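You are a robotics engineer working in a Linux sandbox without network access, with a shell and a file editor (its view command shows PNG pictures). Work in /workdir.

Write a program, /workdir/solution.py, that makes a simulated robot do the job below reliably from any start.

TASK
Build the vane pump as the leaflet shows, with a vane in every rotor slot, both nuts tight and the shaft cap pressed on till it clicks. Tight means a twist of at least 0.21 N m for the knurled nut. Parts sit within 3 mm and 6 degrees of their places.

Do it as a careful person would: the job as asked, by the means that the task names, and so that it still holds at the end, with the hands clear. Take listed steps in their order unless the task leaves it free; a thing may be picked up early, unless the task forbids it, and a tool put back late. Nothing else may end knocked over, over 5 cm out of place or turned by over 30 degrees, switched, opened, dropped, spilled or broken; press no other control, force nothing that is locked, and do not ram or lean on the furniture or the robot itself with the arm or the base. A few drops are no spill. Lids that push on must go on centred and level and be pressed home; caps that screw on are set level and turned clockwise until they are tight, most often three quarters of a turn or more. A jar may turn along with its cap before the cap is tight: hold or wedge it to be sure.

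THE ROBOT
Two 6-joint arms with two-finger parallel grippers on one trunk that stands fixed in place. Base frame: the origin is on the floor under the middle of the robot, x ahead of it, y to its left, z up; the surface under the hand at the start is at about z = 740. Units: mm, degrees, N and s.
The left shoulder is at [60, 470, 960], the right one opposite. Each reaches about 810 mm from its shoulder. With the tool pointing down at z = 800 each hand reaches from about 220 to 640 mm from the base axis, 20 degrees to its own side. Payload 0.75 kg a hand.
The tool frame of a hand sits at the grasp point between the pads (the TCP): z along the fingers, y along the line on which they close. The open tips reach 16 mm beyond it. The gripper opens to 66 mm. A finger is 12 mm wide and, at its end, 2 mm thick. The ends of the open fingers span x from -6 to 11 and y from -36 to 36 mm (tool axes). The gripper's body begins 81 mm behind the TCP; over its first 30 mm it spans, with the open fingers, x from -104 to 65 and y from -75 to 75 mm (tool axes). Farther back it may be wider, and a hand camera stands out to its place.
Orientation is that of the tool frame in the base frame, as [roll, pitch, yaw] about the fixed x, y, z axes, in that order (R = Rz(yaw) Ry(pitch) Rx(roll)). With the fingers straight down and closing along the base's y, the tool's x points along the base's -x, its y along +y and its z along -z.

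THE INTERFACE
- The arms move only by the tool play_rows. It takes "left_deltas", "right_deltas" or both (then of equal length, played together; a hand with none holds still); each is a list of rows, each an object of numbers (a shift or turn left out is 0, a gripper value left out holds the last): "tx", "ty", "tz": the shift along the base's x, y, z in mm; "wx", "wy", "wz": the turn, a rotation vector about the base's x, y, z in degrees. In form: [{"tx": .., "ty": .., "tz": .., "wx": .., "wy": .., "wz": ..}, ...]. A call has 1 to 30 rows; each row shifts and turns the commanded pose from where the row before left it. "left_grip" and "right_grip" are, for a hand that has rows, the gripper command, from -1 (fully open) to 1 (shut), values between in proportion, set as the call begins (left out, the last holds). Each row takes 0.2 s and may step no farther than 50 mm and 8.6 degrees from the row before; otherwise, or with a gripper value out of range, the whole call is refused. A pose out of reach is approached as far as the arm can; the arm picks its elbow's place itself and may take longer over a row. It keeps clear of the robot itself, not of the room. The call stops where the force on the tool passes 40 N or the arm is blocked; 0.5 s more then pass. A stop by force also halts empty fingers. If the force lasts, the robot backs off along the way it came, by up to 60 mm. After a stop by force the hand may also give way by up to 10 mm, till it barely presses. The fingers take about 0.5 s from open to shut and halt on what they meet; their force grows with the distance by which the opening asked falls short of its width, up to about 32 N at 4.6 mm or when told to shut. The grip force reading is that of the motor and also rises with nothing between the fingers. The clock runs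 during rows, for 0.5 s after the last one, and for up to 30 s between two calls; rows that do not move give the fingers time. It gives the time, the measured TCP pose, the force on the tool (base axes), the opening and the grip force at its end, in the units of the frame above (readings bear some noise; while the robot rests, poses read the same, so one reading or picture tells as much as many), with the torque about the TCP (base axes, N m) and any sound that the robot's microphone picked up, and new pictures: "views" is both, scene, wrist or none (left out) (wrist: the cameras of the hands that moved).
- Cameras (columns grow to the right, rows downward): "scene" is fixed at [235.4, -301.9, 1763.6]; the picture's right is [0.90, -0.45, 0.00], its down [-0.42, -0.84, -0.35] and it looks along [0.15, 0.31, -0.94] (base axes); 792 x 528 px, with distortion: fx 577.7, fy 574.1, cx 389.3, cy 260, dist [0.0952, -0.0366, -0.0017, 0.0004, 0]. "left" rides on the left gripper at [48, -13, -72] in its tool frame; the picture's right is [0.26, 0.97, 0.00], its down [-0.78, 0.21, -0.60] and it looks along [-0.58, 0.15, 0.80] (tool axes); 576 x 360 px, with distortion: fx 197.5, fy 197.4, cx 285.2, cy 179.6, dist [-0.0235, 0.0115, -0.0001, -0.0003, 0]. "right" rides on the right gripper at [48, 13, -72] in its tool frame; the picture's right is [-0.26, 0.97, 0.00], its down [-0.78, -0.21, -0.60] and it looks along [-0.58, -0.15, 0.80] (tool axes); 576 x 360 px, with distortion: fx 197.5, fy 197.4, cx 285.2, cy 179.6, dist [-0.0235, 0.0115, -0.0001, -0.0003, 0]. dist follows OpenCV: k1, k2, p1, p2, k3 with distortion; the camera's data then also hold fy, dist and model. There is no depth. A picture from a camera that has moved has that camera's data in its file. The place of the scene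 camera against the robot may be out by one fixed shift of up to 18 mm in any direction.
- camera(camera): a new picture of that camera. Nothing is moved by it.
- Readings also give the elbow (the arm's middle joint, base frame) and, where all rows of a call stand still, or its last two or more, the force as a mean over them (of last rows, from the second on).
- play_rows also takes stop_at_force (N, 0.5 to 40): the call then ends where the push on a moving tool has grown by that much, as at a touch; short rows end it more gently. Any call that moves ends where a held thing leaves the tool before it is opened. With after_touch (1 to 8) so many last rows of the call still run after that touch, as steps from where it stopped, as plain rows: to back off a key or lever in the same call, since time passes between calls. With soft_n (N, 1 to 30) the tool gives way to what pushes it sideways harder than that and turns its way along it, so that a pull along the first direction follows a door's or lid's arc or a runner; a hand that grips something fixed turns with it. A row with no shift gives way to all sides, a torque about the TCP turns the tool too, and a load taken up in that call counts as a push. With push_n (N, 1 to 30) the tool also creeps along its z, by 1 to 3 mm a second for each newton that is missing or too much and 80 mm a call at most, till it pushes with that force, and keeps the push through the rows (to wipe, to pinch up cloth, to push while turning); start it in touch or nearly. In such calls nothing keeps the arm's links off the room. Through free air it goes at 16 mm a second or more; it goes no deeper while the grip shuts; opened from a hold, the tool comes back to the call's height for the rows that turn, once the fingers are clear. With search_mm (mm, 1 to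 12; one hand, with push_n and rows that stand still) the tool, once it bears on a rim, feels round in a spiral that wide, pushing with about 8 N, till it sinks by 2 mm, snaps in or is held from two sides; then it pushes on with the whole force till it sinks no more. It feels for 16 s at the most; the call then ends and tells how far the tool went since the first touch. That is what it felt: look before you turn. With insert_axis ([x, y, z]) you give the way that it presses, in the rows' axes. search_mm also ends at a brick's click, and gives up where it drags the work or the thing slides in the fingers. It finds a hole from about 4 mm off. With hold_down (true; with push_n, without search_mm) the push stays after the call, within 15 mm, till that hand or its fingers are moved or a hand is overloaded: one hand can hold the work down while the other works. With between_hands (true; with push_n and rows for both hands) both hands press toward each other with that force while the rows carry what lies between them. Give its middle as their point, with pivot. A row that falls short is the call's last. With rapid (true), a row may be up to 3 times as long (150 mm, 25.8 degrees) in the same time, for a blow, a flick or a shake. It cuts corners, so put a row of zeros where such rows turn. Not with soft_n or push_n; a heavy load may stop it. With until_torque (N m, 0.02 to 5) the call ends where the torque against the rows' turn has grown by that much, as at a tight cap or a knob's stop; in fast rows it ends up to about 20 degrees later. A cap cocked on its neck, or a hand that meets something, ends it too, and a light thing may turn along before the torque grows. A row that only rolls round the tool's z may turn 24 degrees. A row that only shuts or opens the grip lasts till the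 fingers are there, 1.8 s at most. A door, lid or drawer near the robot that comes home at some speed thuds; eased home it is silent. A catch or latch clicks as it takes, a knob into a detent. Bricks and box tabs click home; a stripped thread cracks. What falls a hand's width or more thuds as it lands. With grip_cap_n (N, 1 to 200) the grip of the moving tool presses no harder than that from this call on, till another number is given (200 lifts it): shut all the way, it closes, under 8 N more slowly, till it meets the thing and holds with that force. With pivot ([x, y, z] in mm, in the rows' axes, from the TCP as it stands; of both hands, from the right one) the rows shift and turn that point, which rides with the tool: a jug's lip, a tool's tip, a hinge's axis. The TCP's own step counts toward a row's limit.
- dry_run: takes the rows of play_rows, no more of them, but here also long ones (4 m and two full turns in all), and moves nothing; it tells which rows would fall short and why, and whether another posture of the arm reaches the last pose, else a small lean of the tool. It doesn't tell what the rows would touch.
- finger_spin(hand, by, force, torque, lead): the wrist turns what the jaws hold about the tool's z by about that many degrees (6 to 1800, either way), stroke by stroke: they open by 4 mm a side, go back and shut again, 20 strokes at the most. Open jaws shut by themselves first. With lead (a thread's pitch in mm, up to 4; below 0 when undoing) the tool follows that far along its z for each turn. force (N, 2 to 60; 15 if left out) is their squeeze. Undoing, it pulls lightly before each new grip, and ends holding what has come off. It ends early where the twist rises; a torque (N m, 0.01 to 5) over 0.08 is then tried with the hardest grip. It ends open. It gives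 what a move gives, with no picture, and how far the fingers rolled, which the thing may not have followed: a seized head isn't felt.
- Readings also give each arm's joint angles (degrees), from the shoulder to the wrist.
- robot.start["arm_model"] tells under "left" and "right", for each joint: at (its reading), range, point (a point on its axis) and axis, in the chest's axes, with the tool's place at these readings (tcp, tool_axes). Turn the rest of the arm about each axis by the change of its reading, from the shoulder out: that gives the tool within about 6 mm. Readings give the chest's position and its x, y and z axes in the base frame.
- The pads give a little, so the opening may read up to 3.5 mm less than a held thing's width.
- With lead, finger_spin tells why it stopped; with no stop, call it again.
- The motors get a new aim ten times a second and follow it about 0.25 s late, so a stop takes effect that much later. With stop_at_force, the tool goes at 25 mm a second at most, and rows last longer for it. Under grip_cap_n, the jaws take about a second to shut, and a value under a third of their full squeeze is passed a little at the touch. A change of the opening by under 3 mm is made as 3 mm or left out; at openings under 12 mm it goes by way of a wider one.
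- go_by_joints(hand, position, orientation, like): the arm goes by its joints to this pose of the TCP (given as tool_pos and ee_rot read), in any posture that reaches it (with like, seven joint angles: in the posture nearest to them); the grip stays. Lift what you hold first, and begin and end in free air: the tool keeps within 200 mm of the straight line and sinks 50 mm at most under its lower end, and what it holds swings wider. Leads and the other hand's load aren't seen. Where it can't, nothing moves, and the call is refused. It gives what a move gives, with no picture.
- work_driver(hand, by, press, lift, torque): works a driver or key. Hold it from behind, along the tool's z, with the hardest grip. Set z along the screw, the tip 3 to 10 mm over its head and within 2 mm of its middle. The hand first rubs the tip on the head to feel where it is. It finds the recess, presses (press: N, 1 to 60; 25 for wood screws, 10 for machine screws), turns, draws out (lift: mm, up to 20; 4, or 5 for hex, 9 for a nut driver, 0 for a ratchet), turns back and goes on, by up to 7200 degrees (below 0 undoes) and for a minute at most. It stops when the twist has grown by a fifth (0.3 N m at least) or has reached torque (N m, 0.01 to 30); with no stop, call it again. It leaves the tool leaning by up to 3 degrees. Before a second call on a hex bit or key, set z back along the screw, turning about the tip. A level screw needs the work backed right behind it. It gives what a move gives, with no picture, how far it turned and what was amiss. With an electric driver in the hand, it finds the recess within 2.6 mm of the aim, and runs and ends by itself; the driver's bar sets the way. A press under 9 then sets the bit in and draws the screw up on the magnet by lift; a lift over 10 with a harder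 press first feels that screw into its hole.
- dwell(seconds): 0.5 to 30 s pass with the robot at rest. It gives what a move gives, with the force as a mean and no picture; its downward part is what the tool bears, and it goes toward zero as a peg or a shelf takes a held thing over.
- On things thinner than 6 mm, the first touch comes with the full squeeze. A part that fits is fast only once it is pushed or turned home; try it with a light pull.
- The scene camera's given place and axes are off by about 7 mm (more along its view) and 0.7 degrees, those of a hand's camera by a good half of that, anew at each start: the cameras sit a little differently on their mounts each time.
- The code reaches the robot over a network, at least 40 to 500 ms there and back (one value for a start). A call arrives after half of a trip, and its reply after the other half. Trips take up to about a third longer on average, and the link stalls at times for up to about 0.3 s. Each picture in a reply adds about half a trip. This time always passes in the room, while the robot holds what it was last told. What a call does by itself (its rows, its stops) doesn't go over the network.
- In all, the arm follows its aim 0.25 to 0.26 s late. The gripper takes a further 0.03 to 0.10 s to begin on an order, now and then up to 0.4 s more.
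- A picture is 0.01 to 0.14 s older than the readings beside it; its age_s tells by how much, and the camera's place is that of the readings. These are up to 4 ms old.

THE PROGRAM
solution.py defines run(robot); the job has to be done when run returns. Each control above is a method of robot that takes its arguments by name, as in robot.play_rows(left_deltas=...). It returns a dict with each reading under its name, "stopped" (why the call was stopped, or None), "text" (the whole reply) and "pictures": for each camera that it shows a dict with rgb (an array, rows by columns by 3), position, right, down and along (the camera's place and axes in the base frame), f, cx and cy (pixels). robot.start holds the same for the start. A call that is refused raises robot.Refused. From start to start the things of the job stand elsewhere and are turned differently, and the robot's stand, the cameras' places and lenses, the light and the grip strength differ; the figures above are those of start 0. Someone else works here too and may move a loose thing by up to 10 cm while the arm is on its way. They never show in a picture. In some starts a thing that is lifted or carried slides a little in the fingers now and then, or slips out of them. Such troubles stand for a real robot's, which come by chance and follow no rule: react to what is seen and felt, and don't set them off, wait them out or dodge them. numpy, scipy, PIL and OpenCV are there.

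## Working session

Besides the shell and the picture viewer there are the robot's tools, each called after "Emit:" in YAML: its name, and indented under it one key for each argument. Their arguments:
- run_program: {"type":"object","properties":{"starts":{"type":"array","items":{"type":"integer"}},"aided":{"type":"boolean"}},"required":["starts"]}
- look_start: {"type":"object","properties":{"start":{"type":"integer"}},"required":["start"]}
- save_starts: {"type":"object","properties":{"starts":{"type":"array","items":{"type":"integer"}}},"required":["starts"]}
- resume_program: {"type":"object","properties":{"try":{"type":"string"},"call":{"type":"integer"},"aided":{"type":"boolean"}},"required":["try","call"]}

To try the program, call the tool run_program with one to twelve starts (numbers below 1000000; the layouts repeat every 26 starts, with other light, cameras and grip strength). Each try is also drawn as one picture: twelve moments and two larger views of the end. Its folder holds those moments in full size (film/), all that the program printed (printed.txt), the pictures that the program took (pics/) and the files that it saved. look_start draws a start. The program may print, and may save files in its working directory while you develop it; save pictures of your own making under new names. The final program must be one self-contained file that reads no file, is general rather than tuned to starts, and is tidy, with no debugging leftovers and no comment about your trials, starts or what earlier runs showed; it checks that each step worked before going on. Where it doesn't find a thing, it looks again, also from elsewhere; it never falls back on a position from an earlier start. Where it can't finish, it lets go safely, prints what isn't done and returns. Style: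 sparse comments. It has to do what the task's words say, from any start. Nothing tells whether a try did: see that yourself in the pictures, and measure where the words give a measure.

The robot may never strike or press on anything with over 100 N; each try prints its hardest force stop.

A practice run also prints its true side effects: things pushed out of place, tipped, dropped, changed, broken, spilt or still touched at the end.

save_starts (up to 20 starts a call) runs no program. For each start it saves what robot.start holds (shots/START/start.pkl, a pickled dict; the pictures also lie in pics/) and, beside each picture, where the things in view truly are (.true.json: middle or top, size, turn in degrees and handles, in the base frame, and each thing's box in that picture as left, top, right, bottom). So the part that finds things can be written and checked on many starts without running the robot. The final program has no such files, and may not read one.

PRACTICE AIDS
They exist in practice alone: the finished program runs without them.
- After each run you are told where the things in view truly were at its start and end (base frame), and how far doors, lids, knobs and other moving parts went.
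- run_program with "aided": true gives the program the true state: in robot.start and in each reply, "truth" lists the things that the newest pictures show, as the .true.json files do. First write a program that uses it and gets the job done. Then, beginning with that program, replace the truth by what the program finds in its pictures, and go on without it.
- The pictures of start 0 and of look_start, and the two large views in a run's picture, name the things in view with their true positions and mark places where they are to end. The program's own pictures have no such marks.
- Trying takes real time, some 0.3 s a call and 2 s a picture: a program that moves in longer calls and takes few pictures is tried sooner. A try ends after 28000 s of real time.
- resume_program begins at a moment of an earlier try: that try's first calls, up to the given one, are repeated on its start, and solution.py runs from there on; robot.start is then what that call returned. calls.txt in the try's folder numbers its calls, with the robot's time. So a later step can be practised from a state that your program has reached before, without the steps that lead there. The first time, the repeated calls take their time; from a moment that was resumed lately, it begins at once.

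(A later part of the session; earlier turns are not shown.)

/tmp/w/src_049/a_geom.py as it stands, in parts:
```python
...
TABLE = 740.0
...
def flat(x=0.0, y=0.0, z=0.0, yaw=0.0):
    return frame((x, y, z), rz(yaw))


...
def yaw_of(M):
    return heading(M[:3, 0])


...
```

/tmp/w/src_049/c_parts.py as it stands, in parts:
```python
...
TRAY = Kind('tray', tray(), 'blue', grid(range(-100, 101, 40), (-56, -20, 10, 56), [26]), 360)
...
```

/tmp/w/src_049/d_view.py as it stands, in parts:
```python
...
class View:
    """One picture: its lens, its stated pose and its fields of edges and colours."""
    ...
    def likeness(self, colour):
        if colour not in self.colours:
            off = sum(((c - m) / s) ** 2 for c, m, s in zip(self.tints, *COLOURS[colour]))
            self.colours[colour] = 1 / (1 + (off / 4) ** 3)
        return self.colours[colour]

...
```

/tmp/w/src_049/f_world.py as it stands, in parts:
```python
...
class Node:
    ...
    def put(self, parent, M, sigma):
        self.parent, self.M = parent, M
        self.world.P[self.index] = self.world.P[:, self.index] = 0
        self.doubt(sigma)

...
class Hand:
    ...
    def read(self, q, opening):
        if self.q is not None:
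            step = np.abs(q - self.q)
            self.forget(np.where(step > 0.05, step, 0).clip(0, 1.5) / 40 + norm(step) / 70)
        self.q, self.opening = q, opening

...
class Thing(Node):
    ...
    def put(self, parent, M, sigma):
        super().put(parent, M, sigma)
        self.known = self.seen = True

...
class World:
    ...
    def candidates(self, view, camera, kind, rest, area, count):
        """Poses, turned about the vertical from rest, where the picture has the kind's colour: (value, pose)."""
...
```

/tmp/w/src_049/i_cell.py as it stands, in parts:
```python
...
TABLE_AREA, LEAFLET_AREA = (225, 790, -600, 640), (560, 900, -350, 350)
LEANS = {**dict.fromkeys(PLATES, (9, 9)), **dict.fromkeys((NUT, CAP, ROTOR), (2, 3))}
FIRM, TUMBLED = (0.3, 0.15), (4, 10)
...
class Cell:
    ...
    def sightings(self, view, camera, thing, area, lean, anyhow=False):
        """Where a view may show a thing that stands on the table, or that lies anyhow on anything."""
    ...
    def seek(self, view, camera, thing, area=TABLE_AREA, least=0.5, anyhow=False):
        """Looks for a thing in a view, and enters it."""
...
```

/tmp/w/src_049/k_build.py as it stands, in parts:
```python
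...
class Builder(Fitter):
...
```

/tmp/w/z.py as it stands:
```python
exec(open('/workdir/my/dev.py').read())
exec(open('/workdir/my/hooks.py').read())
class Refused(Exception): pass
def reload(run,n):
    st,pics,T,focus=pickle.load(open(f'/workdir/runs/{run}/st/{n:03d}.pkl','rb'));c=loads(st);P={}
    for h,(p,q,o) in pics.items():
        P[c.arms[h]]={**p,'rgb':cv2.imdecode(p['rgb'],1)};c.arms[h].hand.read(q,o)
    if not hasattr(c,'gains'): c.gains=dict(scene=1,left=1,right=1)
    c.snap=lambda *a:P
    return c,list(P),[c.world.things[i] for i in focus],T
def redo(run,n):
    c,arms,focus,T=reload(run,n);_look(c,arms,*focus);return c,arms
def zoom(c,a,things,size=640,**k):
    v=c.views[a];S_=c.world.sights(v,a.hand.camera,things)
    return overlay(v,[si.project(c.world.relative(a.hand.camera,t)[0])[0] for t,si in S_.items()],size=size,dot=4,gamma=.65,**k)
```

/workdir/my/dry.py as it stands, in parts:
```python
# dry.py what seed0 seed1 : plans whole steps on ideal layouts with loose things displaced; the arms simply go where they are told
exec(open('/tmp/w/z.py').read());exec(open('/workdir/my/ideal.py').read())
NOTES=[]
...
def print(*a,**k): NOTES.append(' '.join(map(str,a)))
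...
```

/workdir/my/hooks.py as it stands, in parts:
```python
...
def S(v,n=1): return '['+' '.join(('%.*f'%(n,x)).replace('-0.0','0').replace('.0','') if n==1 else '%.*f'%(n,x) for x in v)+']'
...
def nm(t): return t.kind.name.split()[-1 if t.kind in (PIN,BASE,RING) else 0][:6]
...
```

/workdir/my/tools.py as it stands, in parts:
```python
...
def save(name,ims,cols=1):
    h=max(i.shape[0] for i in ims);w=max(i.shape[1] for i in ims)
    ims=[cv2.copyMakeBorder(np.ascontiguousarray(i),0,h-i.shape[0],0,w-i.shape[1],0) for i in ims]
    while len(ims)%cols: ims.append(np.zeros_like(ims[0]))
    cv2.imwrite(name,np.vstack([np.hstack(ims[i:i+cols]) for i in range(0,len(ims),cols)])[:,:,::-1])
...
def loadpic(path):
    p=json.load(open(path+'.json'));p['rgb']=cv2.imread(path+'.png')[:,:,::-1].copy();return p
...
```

```bash
cd /workdir && ls runs/049_start1016/pics | grep png | tr '\n' ' '; cat my/pp.py; ls runs/049_start1019/pics | grep -c png
```

```text
000_left.png 000_right.png 000_scene.png 003_left.png 006_left.png 011_right.png 013_right.png 022_scene.png 028_scene.png 031_scene.png 033_left.png 036_left.png 041_scene.png 044_scene.png 047_scene.png 049_right.png 052_right.png 054_right.png 057_left.png 059_left.png 062_right.png 065_right.png 069_right.png 073_right.png 075_left.png 078_left.png import cv2,sys,numpy as np
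run,cols,sc=sys.argv[1],int(sys.argv[2]),float(sys.argv[3])
ims=[]
for f in sys.argv[4:]:
    n={'l':'left','r':'right','s':'scene'}[f[-1]]
    im=cv2.resize(cv2.imread('runs/%s/pics/%03d_%s.png'%(run,int(f[:-1]),n)),(576,360))
    im=cv2.resize(im,None,fx=sc,fy=sc,interpolation=cv2.INTER_AREA);cv2.putText(im,f,(5,16),0,.5,(255,255,0),1);ims.append(im)
while len(ims)%cols: ims.append(ims[0]*0)
cv2.imwrite('my/a.png',np.vstack([np.hstack(ims[i:i+cols]) for i in range(0,len(ims),cols)]))
725
```

View /workdir/runs/049_start1016/film.png

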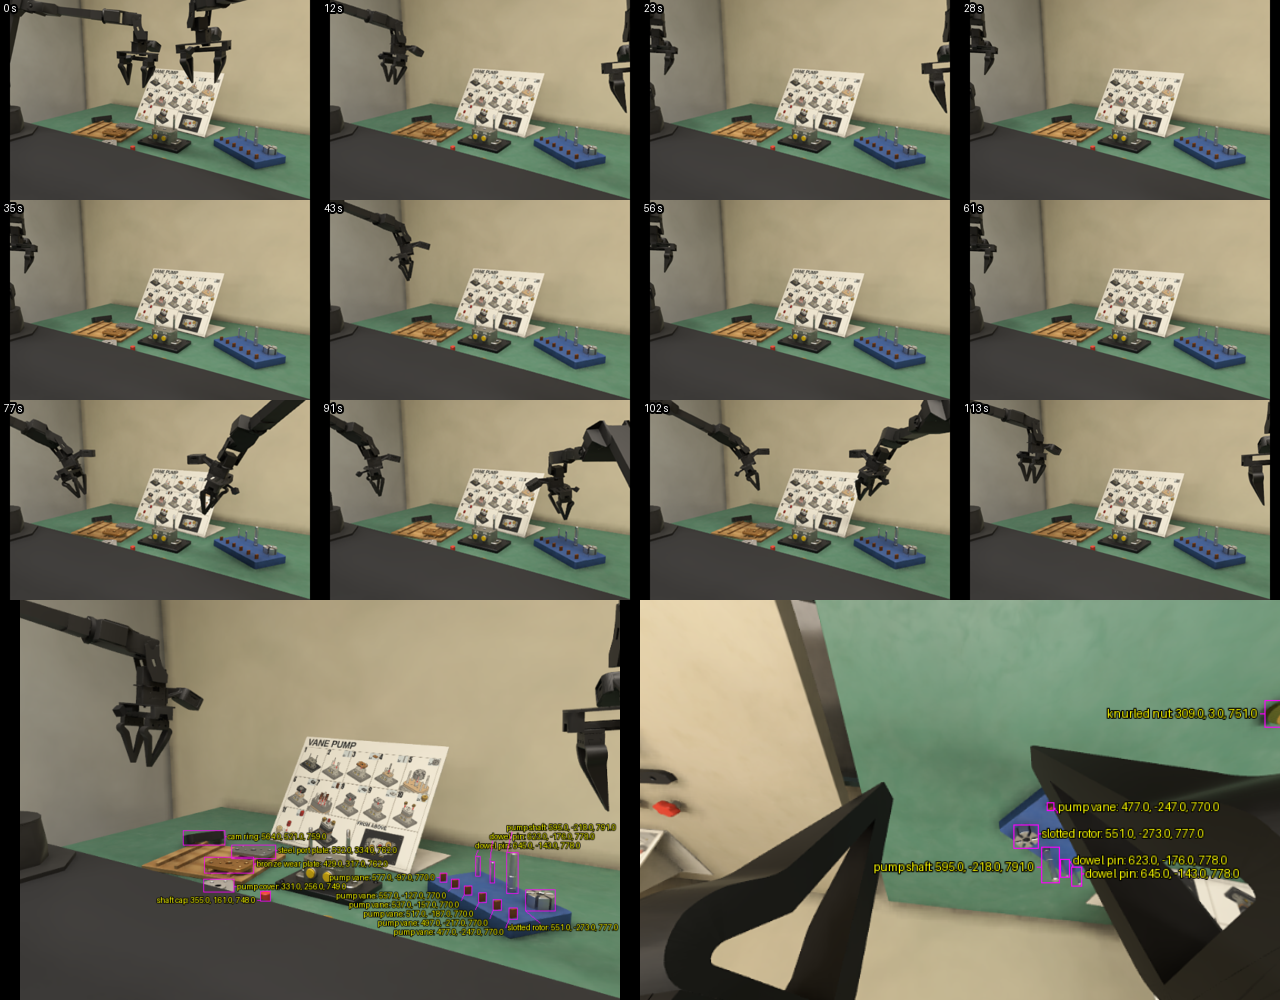

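```bash
cd /workdir && export OMP_NUM_THREADS=1 && cat my/dev.py; cat my/tools.py | head -50; cat runs/049_start1016/pics/022_scene.json | head -c 700; sed -n '1,/^class Sight/p' src/d_view.py; rm -f my/a.png; python my/pp.py 049_start1016 2 1.2 22s 28s 49r 52r
```

```text
import glob,pickle,json,sys,time,os
for _f in sorted(glob.glob('/workdir/src/*.py')): exec(compile(open(_f).read(),_f,'exec'))
exec(open('/workdir/my/tools.py').read())
import glob,pickle,json,sys,time,os
np.set_printoptions(precision=2,suppress=True,linewidth=200)
def save(name,ims,cols=1):
    h=max(i.shape[0] for i in ims);w=max(i.shape[1] for i in ims)
    ims=[cv2.copyMakeBorder(np.ascontiguousarray(i),0,h-i.shape[0],0,w-i.shape[1],0) for i in ims]
    while len(ims)%cols: ims.append(np.zeros_like(ims[0]))
    cv2.imwrite(name,np.vstack([np.hstack(ims[i:i+cols]) for i in range(0,len(ims),cols)])[:,:,::-1])
def overlay(v,sets,size=480,centre=None,half=None,flip=True,text='',gamma=.8,dot=4):
    allp=np.vstack([s for s in sets if len(s)]+[np.zeros((0,2))])
    if centre is None: centre=(allp.max(0)+allp.min(0))/2 if len(allp) else v.size/2
    if half is None: half=max((allp.max(0)-allp.min(0)).max()/2+10,25) if len(allp) else 280
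    sc=size/2/half*(-1 if flip else 1)
    A=np.array([[sc,0,size/2-sc*centre[0]],[0,sc,size/2-sc*centre[1]]])
    im=cv2.warpAffine((255*(v.rgb.clip(0,255)/255.)**gamma).astype(np.uint8),A,(size,size),flags=cv2.INTER_CUBIC)
    for s,col in zip(sets,[(255,0,255),(255,255,0),(0,255,255),(255,0,0),(255,128,0)]*9):
        for u in s: cv2.circle(im,tuple(((A@[u[0],u[1],1])*4).round().clip(-9999,19999).astype(int).tolist()),dot,col,-1,cv2.LINE_AA,2)
    for k,t in enumerate(text.split('\n')):
        cv2.putText(im,t,(3,14+15*k),0,.45,(0,0,0),3);cv2.putText(im,t,(3,14+15*k),0,.45,(255,255,255),1)
    return im
def rect(v,M,z,ext=(-60,60,-40,40),sc=8,gamma=.8):
    x,y=np.meshgrid(np.arange(ext[0],ext[1],1/sc),np.arange(ext[3],ext[2],-1/sc))
    uv=v.pixels(xf(M,np.stack([x,y,x*0+z],-1))).astype(np.float32)
    im=cv2.remap((255*(v.rgb.clip(0,255)/255.)**gamma).astype(np.uint8),uv[...,0],uv[...,1],cv2.INTER_CUBIC)
    for X in range(int(np.ceil(ext[0]/10)*10),ext[1],10):
        for Y in range(int(np.ceil(ext[2]/10)*10),ext[3],10):
            cv2.circle(im,(int((X-ext[0])*sc),int((ext[3]-Y)*sc)),3 if X==Y==0 else 1,(255,0,0),-1)
    return im
def loadpic(path):
    p=json.load(open(path+'.json'));p['rgb']=cv2.imread(path+'.png')[:,:,::-1].copy();return p
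def total(VM,shape,sp=.7):
    t=0;w=0
    for v,M,*scr in VM:
        s=Sight.of(v,shape,M,*scr,most=900)
        if len(s.P)>5: t+=s.score(M,sp)*s.size;w+=s.size
    return t/w
def bundle(VM,make,p,steps,iters=3,cov=np.eye(6)*100):
    for it in range(iters):
        for k,st in steps.items():
            st=st/(1+it*.7);c=p[k];xs=np.arange(-3,4)*st
            sc=[total(VM,make(**{**p,k:c+x})) for x in xs]
            p[k]=round(float(c+xs[int(np.argmax(sc))]),2)
        if cov is not None:
            sh=make(**p);VM[:]=[(v,Sight.of(v,sh,M,*scr,most=900).settle(M,M,cov,(2,1.5,1.2,1,1)),*scr) for v,M,*scr in VM]
        print(round(total(VM,make(**p)),3),p,flush=True)
    return p
def truth(s):
    out={}
    for f in glob.glob(f'/workdir/shots/{s%26}/pics/*.true.json'):
        d=json.load(open(f));d=d if isinstance(d,list) else d.get('things',d)
        for t in d: out[(t['name'],tuple(t['centre']))]=t
{"position": [-363.1, -406.2, 1116.2], "right": [0.5326, -0.8464, 0.0], "down": [-0.1615, -0.1017, -0.9816], "along": [0.8308, 0.5228, -0.1909], "f": 694.1, "cx": 389.3, "cy": 260.0, "fy": 689.9, "dist": [0.0952, -0.0366, -0.0017, 0.0004, 0], "model": "radial", "age_s": 0.098}# ---------------------------------------------------------------- pictures

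def log_colours(rgb):
    """log(red / green), log(blue / green) and log(green) of each pixel, and which pixels show the green table."""
    r, g, b = cv2.split(np.log(cv2.GaussianBlur(np.float32(rgb), (0, 0), 0.7) + 4))
    r, b = r - g, b - g
    return r, b, g, (r + b < -0.3) & (np.abs(r - b) < 0.55) & (g > 3.7)


def exposure(picture):
    """The factor that brings a camera's pictures to a common brightness."""
    _, _, g, table = log_colours(picture['rgb'])
    return float(np.exp(TABLE_SHADE - np.median(g[table]))) if table.mean() > 0.06 else 1.0


class View:
    """One picture: its lens, its stated pose and its fields of edges and colours."""

    def __init__(self, picture, gain=1.0, tones=(0, 999)):
        self.rgb = np.float32(picture['rgb']) * gain
        self.size = np.array(self.rgb.shape[1::-1])
        u, _, vt = np.linalg.svd(np.array([picture['right'], picture['down'], picture['along']], float).T)
        self.pose = frame(picture['position'], u @ vt)
        self.K = np.array([[picture['f'], 0, picture['cx']],
                           [0, picture.get('fy', picture['f']), picture['cy']], [0, 0, 1]], float)
        self.dist = np.array(picture.get('dist', np.zeros(5)), float)
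        self.limit = (self.rays([(0, 0), self.size])[:, :2] ** 2).sum(1).max() * 1.1
        soft = cv2.GaussianBlur(np.sqrt(np.clip(self.rgb, *tones) + 10) * 16, (0, 0), 0.75)
        gx, gy = (cv2.Scharr(soft, -1, *d, scale=1 / 32) for d in ((1, 0), (0, 1)))
        self.energy = np.dstack([(gx * gx - gy * gy).sum(2), (2 * gx * gy).sum(2)])
        strength = np.hypot(self.energy[..., 0], self.energy[..., 1])
        self.faint = max(2.6 * np.sqrt(np.median(strength[::3, ::3])), 3.0)
        self.field = self.energy / (strength + (1.5 * self.faint) ** 2)[..., None]
        self.colours = {}

    def tints(self):
        """Each pixel's colour, less the camera's cast as it shows on the green table."""
        r, b, g, table = log_colours(self.rgb)
        if table.mean() > 0.06:
            r, b = r - np.median(r[table]) + TABLE_TINT[0], b - np.median(b[table]) + TABLE_TINT[1]
        return r, b, g

    def likeness(self, colour):
        if colour not in self.colours:
            off = sum(((c - m) / s) ** 2 for c, m, s in zip(self.tints, *COLOURS[colour]))
            self.colours[colour] = 1 / (1 + (off / 4) ** 3)
        return self.colours[colour]

    def at(self, image, uv):
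        uv = np.clip(uv + 0.5, 0, self.size - 1).astype(int)
        return image[uv[..., 1], uv[..., 0]]

    def sample(self, image, C):
        return self.at(image, self.pixels(C))

    def ground_edges(self, C):
        """The field of edge directions in the axes of a grid of points C."""
        uv = self.pixels(C)
        e = self.sample(cv2.GaussianBlur(self.field, (0, 0), 1.0), C) * self.shows(C)[..., None]
        half = np.arctan2(e[..., 1], e[..., 0]) / 2
        nx, ny = ((np.gradient(uv, axis=k) * np.stack([np.cos(half), np.sin(half)], -1)).sum(-1) for k in (1, 0))
        out = np.dstack([nx * nx - ny * ny, 2 * nx * ny]) * (norm(e, axis=-1) / (nx * nx + ny * ny + 1e-9))[..., None]
        return cv2.GaussianBlur(out.astype(np.float32), (0, 0), 0.7)

    def pixels(self, C):
        z = np.maximum(C[..., 2], 1e-3)
        x, y = C[..., 0] / z, C[..., 1] / z
        r = np.minimum(x * x + y * y, self.limit)
        k1, k2, p1, p2, k3 = self.dist
        g = 1 + r * (k1 + r * (k2 + r * k3))
        return np.stack([self.K[0, 0] * (x * g + 2 * p1 * x * y + p2 * (r + 2 * x * x)) + self.K[0, 2],
                         self.K[1, 1] * (y * g + p1 * (r + 2 * y * y) + 2 * p2 * x * y) + self.K[1, 2]], -1)

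    def rays(self, uv):
        n = cv2.undistortPoints(np.array(uv, float).reshape(-1, 1, 2), self.K, self.dist)[:, 0]
        return np.c_[n, np.ones(len(n))]

    def shows(self, C):
        uv = self.pixels(C)
        return (C[..., 2] > 15) & (uv > 3).all(-1) & (uv < self.size - 4).all(-1)

    def normals(self, C, D):
        """Pixels of edge samples, the edges' normals there and the pixel length each stands for."""
        uv, ahead = self.pixels(np.stack([C, C + 0.05 * D]))
        t = (ahead - uv) * 20
        length = norm(t, axis=-1) + 1e-9
        return uv, t[..., ::-1] * (1, -1) / length[..., None], length * SPACING

    def edges_near(self, uv, n, spread):
        """Offset along n of the likeliest edge near each pixel, and the trust in it."""
        reach = int(2.2 * spread + 2)
        d = np.arange(-reach, reach + 0.1, 0.5)
        at = (uv[:, None] + d[None, :, None] * n[:, None]).astype(np.float32)
        e = cv2.remap(self.energy, at[..., 0], at[..., 1], cv2.INTER_CUBIC)
        g = np.sqrt(np.maximum(e[..., 0] * (n[:, :1] ** 2 - n[:, 1:] ** 2) + e[..., 1] * 2 * n[:, :1] * n[:, 1:], 0))
        a, b, c = g[:, :-2], g[:, 1:-1], g[:, 2:]
        peak = (b >= a) & (b > c)
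        offset = d[1:-1] + peak * 0.25 * (a - c) / np.minimum(a - 2 * b + c, -1e-6)
        trust = peak * b * b / (b * b + self.faint ** 2) * np.exp(-0.5 * (offset / spread) ** 2)
        pick = np.arange(len(uv)), (trust * (b + 3 * self.faint) ** 0.3).argmax(1)
        return offset[pick], trust[pick]


class Sight:
```

View /workdir/my/a.png

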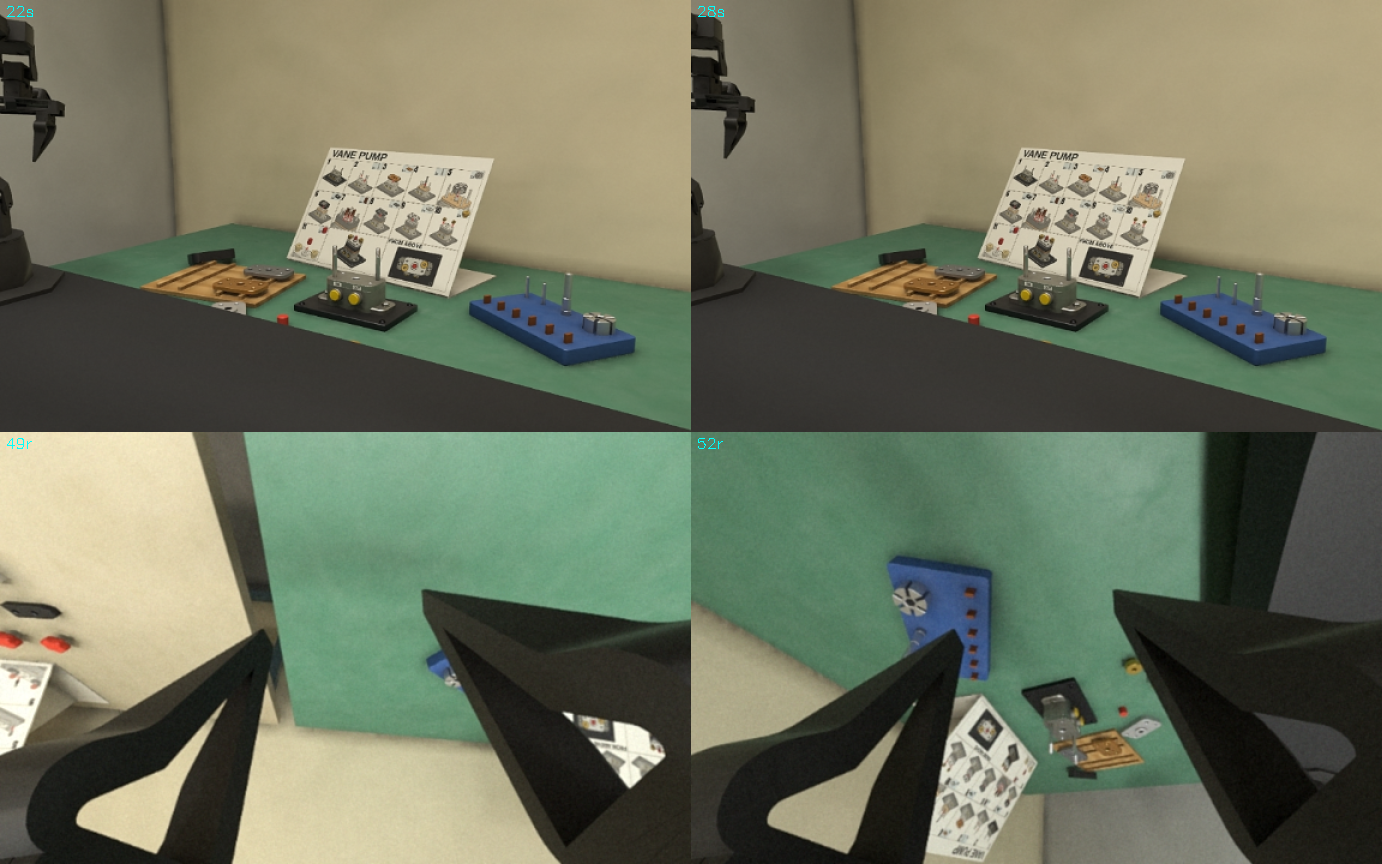

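```bash
cd /workdir && export OMP_NUM_THREADS=1 && python - <<'E'
import glob,json,numpy as np
seen={}
for f in sorted(glob.glob('runs/*_start*/pics/000_scene.json')+glob.glob('shots/*/pics/000_scene.json')):
    s=int(f.split('/')[1].split('start')[-1]);seen[s]=json.load(open(f))
print(len(seen))
for s,d in sorted(seen.items(),key=lambda kv:kv[1]['position'][2])[:22]: print(s,s%26,d['position'],d['along'],d['f'])
print([s for s in seen if s%26==2])
print(np.percentile([d['position'][2] for d in seen.values()],[5,10,25,50,75,100]))
E
cat > /tmp/w/s1016.py <<'E'
exec(open('/tmp/w/z.py').read())
log=lambda *a:print(*a)
R='runs/049_start1016/pics/'
class Rob:
    Refused=Refused
    start=pickle.load(open('shots/2/start.pkl','rb'))
Rob.start['pictures']['scene']=loadpic(R+'000_scene')
c=Builder(Rob);c.world.scene.put(None, View(Rob.start['pictures']['scene']).pose, (16, 16, 20, 0.7, 0.7, 0.7))
print(c.gains)
v=View(loadpic(R+'022_scene'),c.gains['scene'])
for t in (c.leaflet,c.tray,c.base,c.board,c.cover,c.ring,c.cap,*c.nuts):
    area=LEAFLET_AREA if t is c.leaflet else TABLE_AREA
    if t is c.tray: print([('%.2f'%s,S(p[:3,3],0),'%.0f'%yaw_of(p)) for s,p in c.world.candidates(v,c.world.scene,TRAY,flat(z=TABLE),area,6)])
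    f=c.sightings(v,c.world.scene,t,area,LEANS.get(t.kind,FIRM))
    print(nm(t),[('%.2f'%s,S(p[:3,3],0),'%.0f'%yaw_of(p)) for s,p,_ in f[:4]])
    c.seek(v,c.world.scene,t,area,0.55 if t.kind in LEANS else 0.4)
save('my/a.png',[np.uint8(np.dstack([v.likeness('blue')*255]*3)),np.uint8(v.rgb.clip(0,255))],2)
E
rm -f my/a.png; python /tmp/w/s1016.py; grep -n -A14 "^COLOURS" src/c_parts.py src/d_view.py
```

```text
124
160 4 [37.7, -1080.9, 1102.6] [0.4133, 0.889, -0.1971] 706.8
1016 2 [-363.1, -406.2, 1116.2] [0.8308, 0.5228, -0.1909] 694.1
257 23 [299.9, -778.7, 1119.6] [0.1255, 0.9362, -0.3284] 665.3
1021 7 [195.6, -908.8, 1163.6] [0.2401, 0.9095, -0.3393] 614.5
221 13 [-153.1, -1000.1, 1184.3] [0.5609, 0.792, -0.2411] 706.8
21 21 [-114.3, -1120.3, 1206.3] [0.4653, 0.8493, -0.2493] 706.8
241 7 [73.6, -1229.0, 1246.1] [0.2631, 0.9183, -0.2959] 706.8
251 17 [-77.2, -983.7, 1274.7] [0.511, 0.7865, -0.3469] 706.8
18 18 [-37.3, -768.1, 1291.7] [0.4411, 0.7587, -0.4794] 596.7
1 1 [-234.7, -420.4, 1307.4] [0.7067, 0.5597, -0.4328] 706.8
1025 11 [186.4, 717.6, 1348.0] [0.2823, -0.7294, -0.6231] 688.1
248 14 [1.4, -1007.4, 1351.7] [0.4251, 0.7876, -0.4461] 706.8
188 6 [134.0, -611.3, 1364.2] [0.3854, 0.7438, -0.5462] 654.0
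9 9 [-193.1, -426.5, 1365.5] [0.682, 0.5188, -0.5155] 706.8
63 11 [337.8, -687.3, 1373.6] [0.1273, 0.7852, -0.6061] 533.1
222 14 [79.1, -621.8, 1374.0] [0.5569, 0.5766, -0.5978] 706.8
183 1 [-21.8, 842.6, 1388.0] [0.4747, -0.6744, -0.5655] 706.8
62 10 [189.3, -762.2, 1389.1] [0.321, 0.7368, -0.595] 605.4
224 16 [146.8, 856.9, 1396.2] [0.321, -0.7667, -0.556] 648.9
249 15 [222.2, -751.4, 1396.9] [0.1918, 0.7674, -0.6118] 569.5
11 11 [278.0, 712.0, 1402.7] [0.1931, -0.7269, -0.659] 592.6
207 25 [-292.9, -895.6, 1404.9] [0.5942, 0.6538, -0.4684] 706.8
[132, 158, 210, 1016, 2, 236]
[1250.39  1364.59  1430.375 1580.9   1785.625 1989.1  ]
{'scene': 1.1464619636535645, 'right': 0.9467372298240662, 'left': 1.1136380434036255}
leafle [('0.86', '[660 193 747]', '-9'), ('0.65', '[807 295 734]', '-10'), ('0.61', '[555 137 788]', '-14'), ('0.54', '[690 255 746]', '-21')]
[('0.73', '[520 -215 740]', '-90'), ('0.20', '[380 -180 740]', '140'), ('0.18', '[495 -55 740]', '130')]
tray [('0.25', '[526 -217 742]', '-93'), ('0.08', '[381 -177 739]', '141'), ('0.08', '[499 -48 739]', '132')]
body [('0.64', '[472 88 800]', '-91'), ('0.19', '[279 600 802]', '-90'), ('0.17', '[259 -159 805]', '-90'), ('0.17', '[252 545 801]', '179')]
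board [('0.56', '[469 371 741]', '-80'), ('0.27', '[518 269 740]', '173'), ('0.20', '[484 210 740]', '180'), ('0.15', '[574 242 740]', '-132')]
cover [('0.57', '[514 305 758]', '-76'), ('0.49', '[660 313 743]', '-101'), ('0.41', '[555 -277 761]', '-173'), ('0.40', '[630 17 733]', '-108')]
ring [('0.65', '[425 379 797]', '-143'), ('0.46', '[177 -306 808]', '-91'), ('0.46', '[434 375 797]', '-41'), ('0.45', '[74 -294 862]', '22')]
cap [('0.57', '[355 144 740]', '-0'), ('0.52', '[345 137 741]', '-0'), ('0.18', '[571 -159 740]', '0'), ('0.18', '[591 -129 740]', '0')]
nut [('0.38', '[373 218 740]', '0'), ('0.33', '[391 225 742]', '0'), ('0.32', '[530 239 740]', '0'), ('0.31', '[443 227 740]', '0')]
nut [('0.38', '[373 218 740]', '0'), ('0.33', '[391 225 742]', '0'), ('0.32', '[530 239 740]', '0'), ('0.31', '[443 227 740]', '0')]
src/c_parts.py:195:COLOURS = {
src/c_parts.py-196-    'blue': ((-0.42, 0.58, 4.4), (0.3, 0.25, 1.0)),
src/c_parts.py-197-    'wood': ((0.3, -0.52, 4.8), (0.14, 0.25, 0.7)),
src/c_parts.py-198-    'bronze': ((0.4, -0.8, 4.7), (0.17, 0.33, 0.8)),
src/c_parts.py-199-    'brown': ((0.5, -0.4, 4.0), (0.24, 0.4, 0.9)),
src/c_parts.py-200-    'brass': ((0.12, -0.9, 4.9), (0.14, 0.32, 0.8)),
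src/c_parts.py-201-    'red': ((1.1, -0.1, 4.1), (0.42, 0.25, 0.9)),
src/c_parts.py-202-    'dark': ((0.0, 0.02, 3.5), (0.16, 0.16, 0.6)),
src/c_parts.py-203-    'iron': ((-0.02, 0.02, 3.9), (0.16, 0.16, 0.7)),
src/c_parts.py-204-    'grey': ((0.0, 0.02, 4.7), (0.12, 0.15, 0.55)),
src/c_parts.py-205-    'pale': ((0.0, -0.03, 5.2), (0.1, 0.14, 0.45)),
src/c_parts.py-206-    'paper': ((0.02, -0.08, 5.3), (0.1, 0.13, 0.4)),
src/c_parts.py-207-    'metal': ((-0.05, -0.03, 4.8), (0.16, 0.16, 0.8)),
src/c_parts.py-208-}
src/c_parts.py-209-
```

View /workdir/my/a.png

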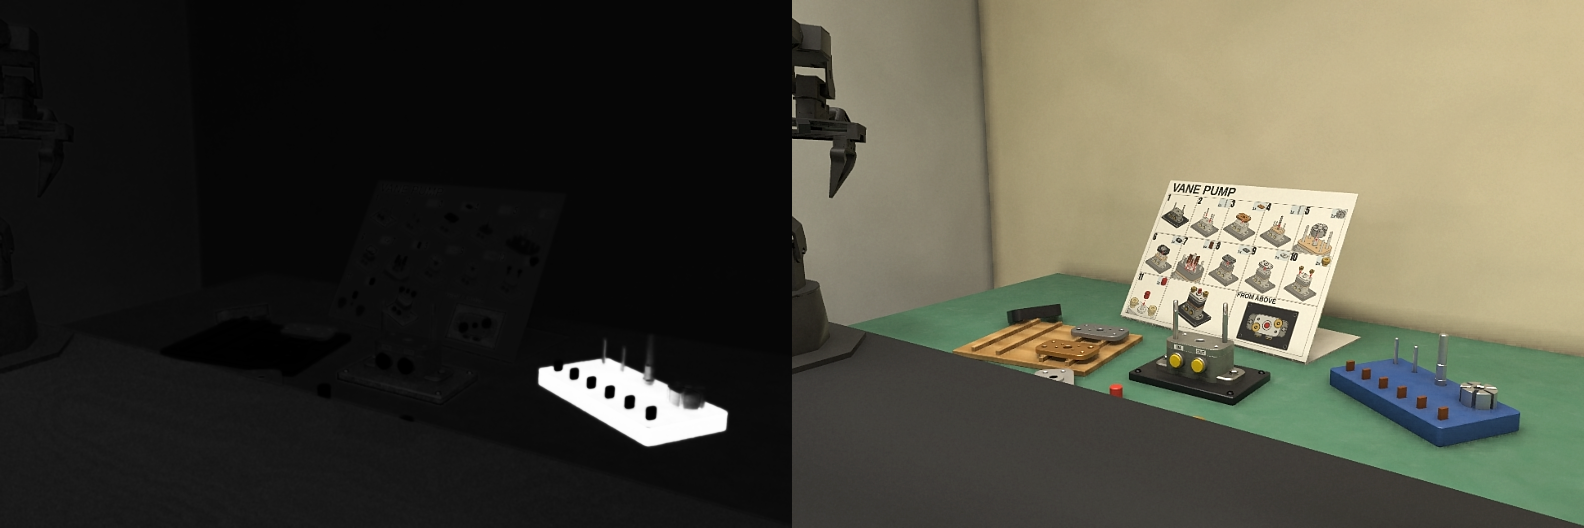

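```bash
cd /workdir && ls runs | tail -15 && wc -l src/*.py && cat runs/049_start1019/printed.txt | tail -30
```

```text
048_start225
048_start226
048_start227
049_start1014
049_start1015
049_start1016
049_start1017
049_start1018
049_start1019
049_start1020
049_start1021
049_start1022
049_start1023
049_start1024
049_start1025
   119 src/a_geom.py
   126 src/b_shape.py
   234 src/c_parts.py
   209 src/d_view.py
    79 src/e_kin.py
   379 src/f_world.py
   220 src/g_arm.py
   203 src/h_plan.py
   341 src/i_cell.py
   543 src/j_hands.py
   281 src/k_build.py
  2734 total
fitting the steel plate: the steel plate does not go in
fitting the steel plate: there is nowhere to leave the steel plate
fitting the cover: no hand can take the cover to its place
fitting the cover: the cover has slipped from the fingers
fitting the cover: no hand can take the cover to its place
fitting the cover: no hand can lay the cover flat
fitting the cover: the cover does not go in
fitting the cover: there is nowhere to leave the cover
fitting the cover: given up
Not done: fitting the cover, tightening nut 1, tightening nut 2, pressing the cap on
```

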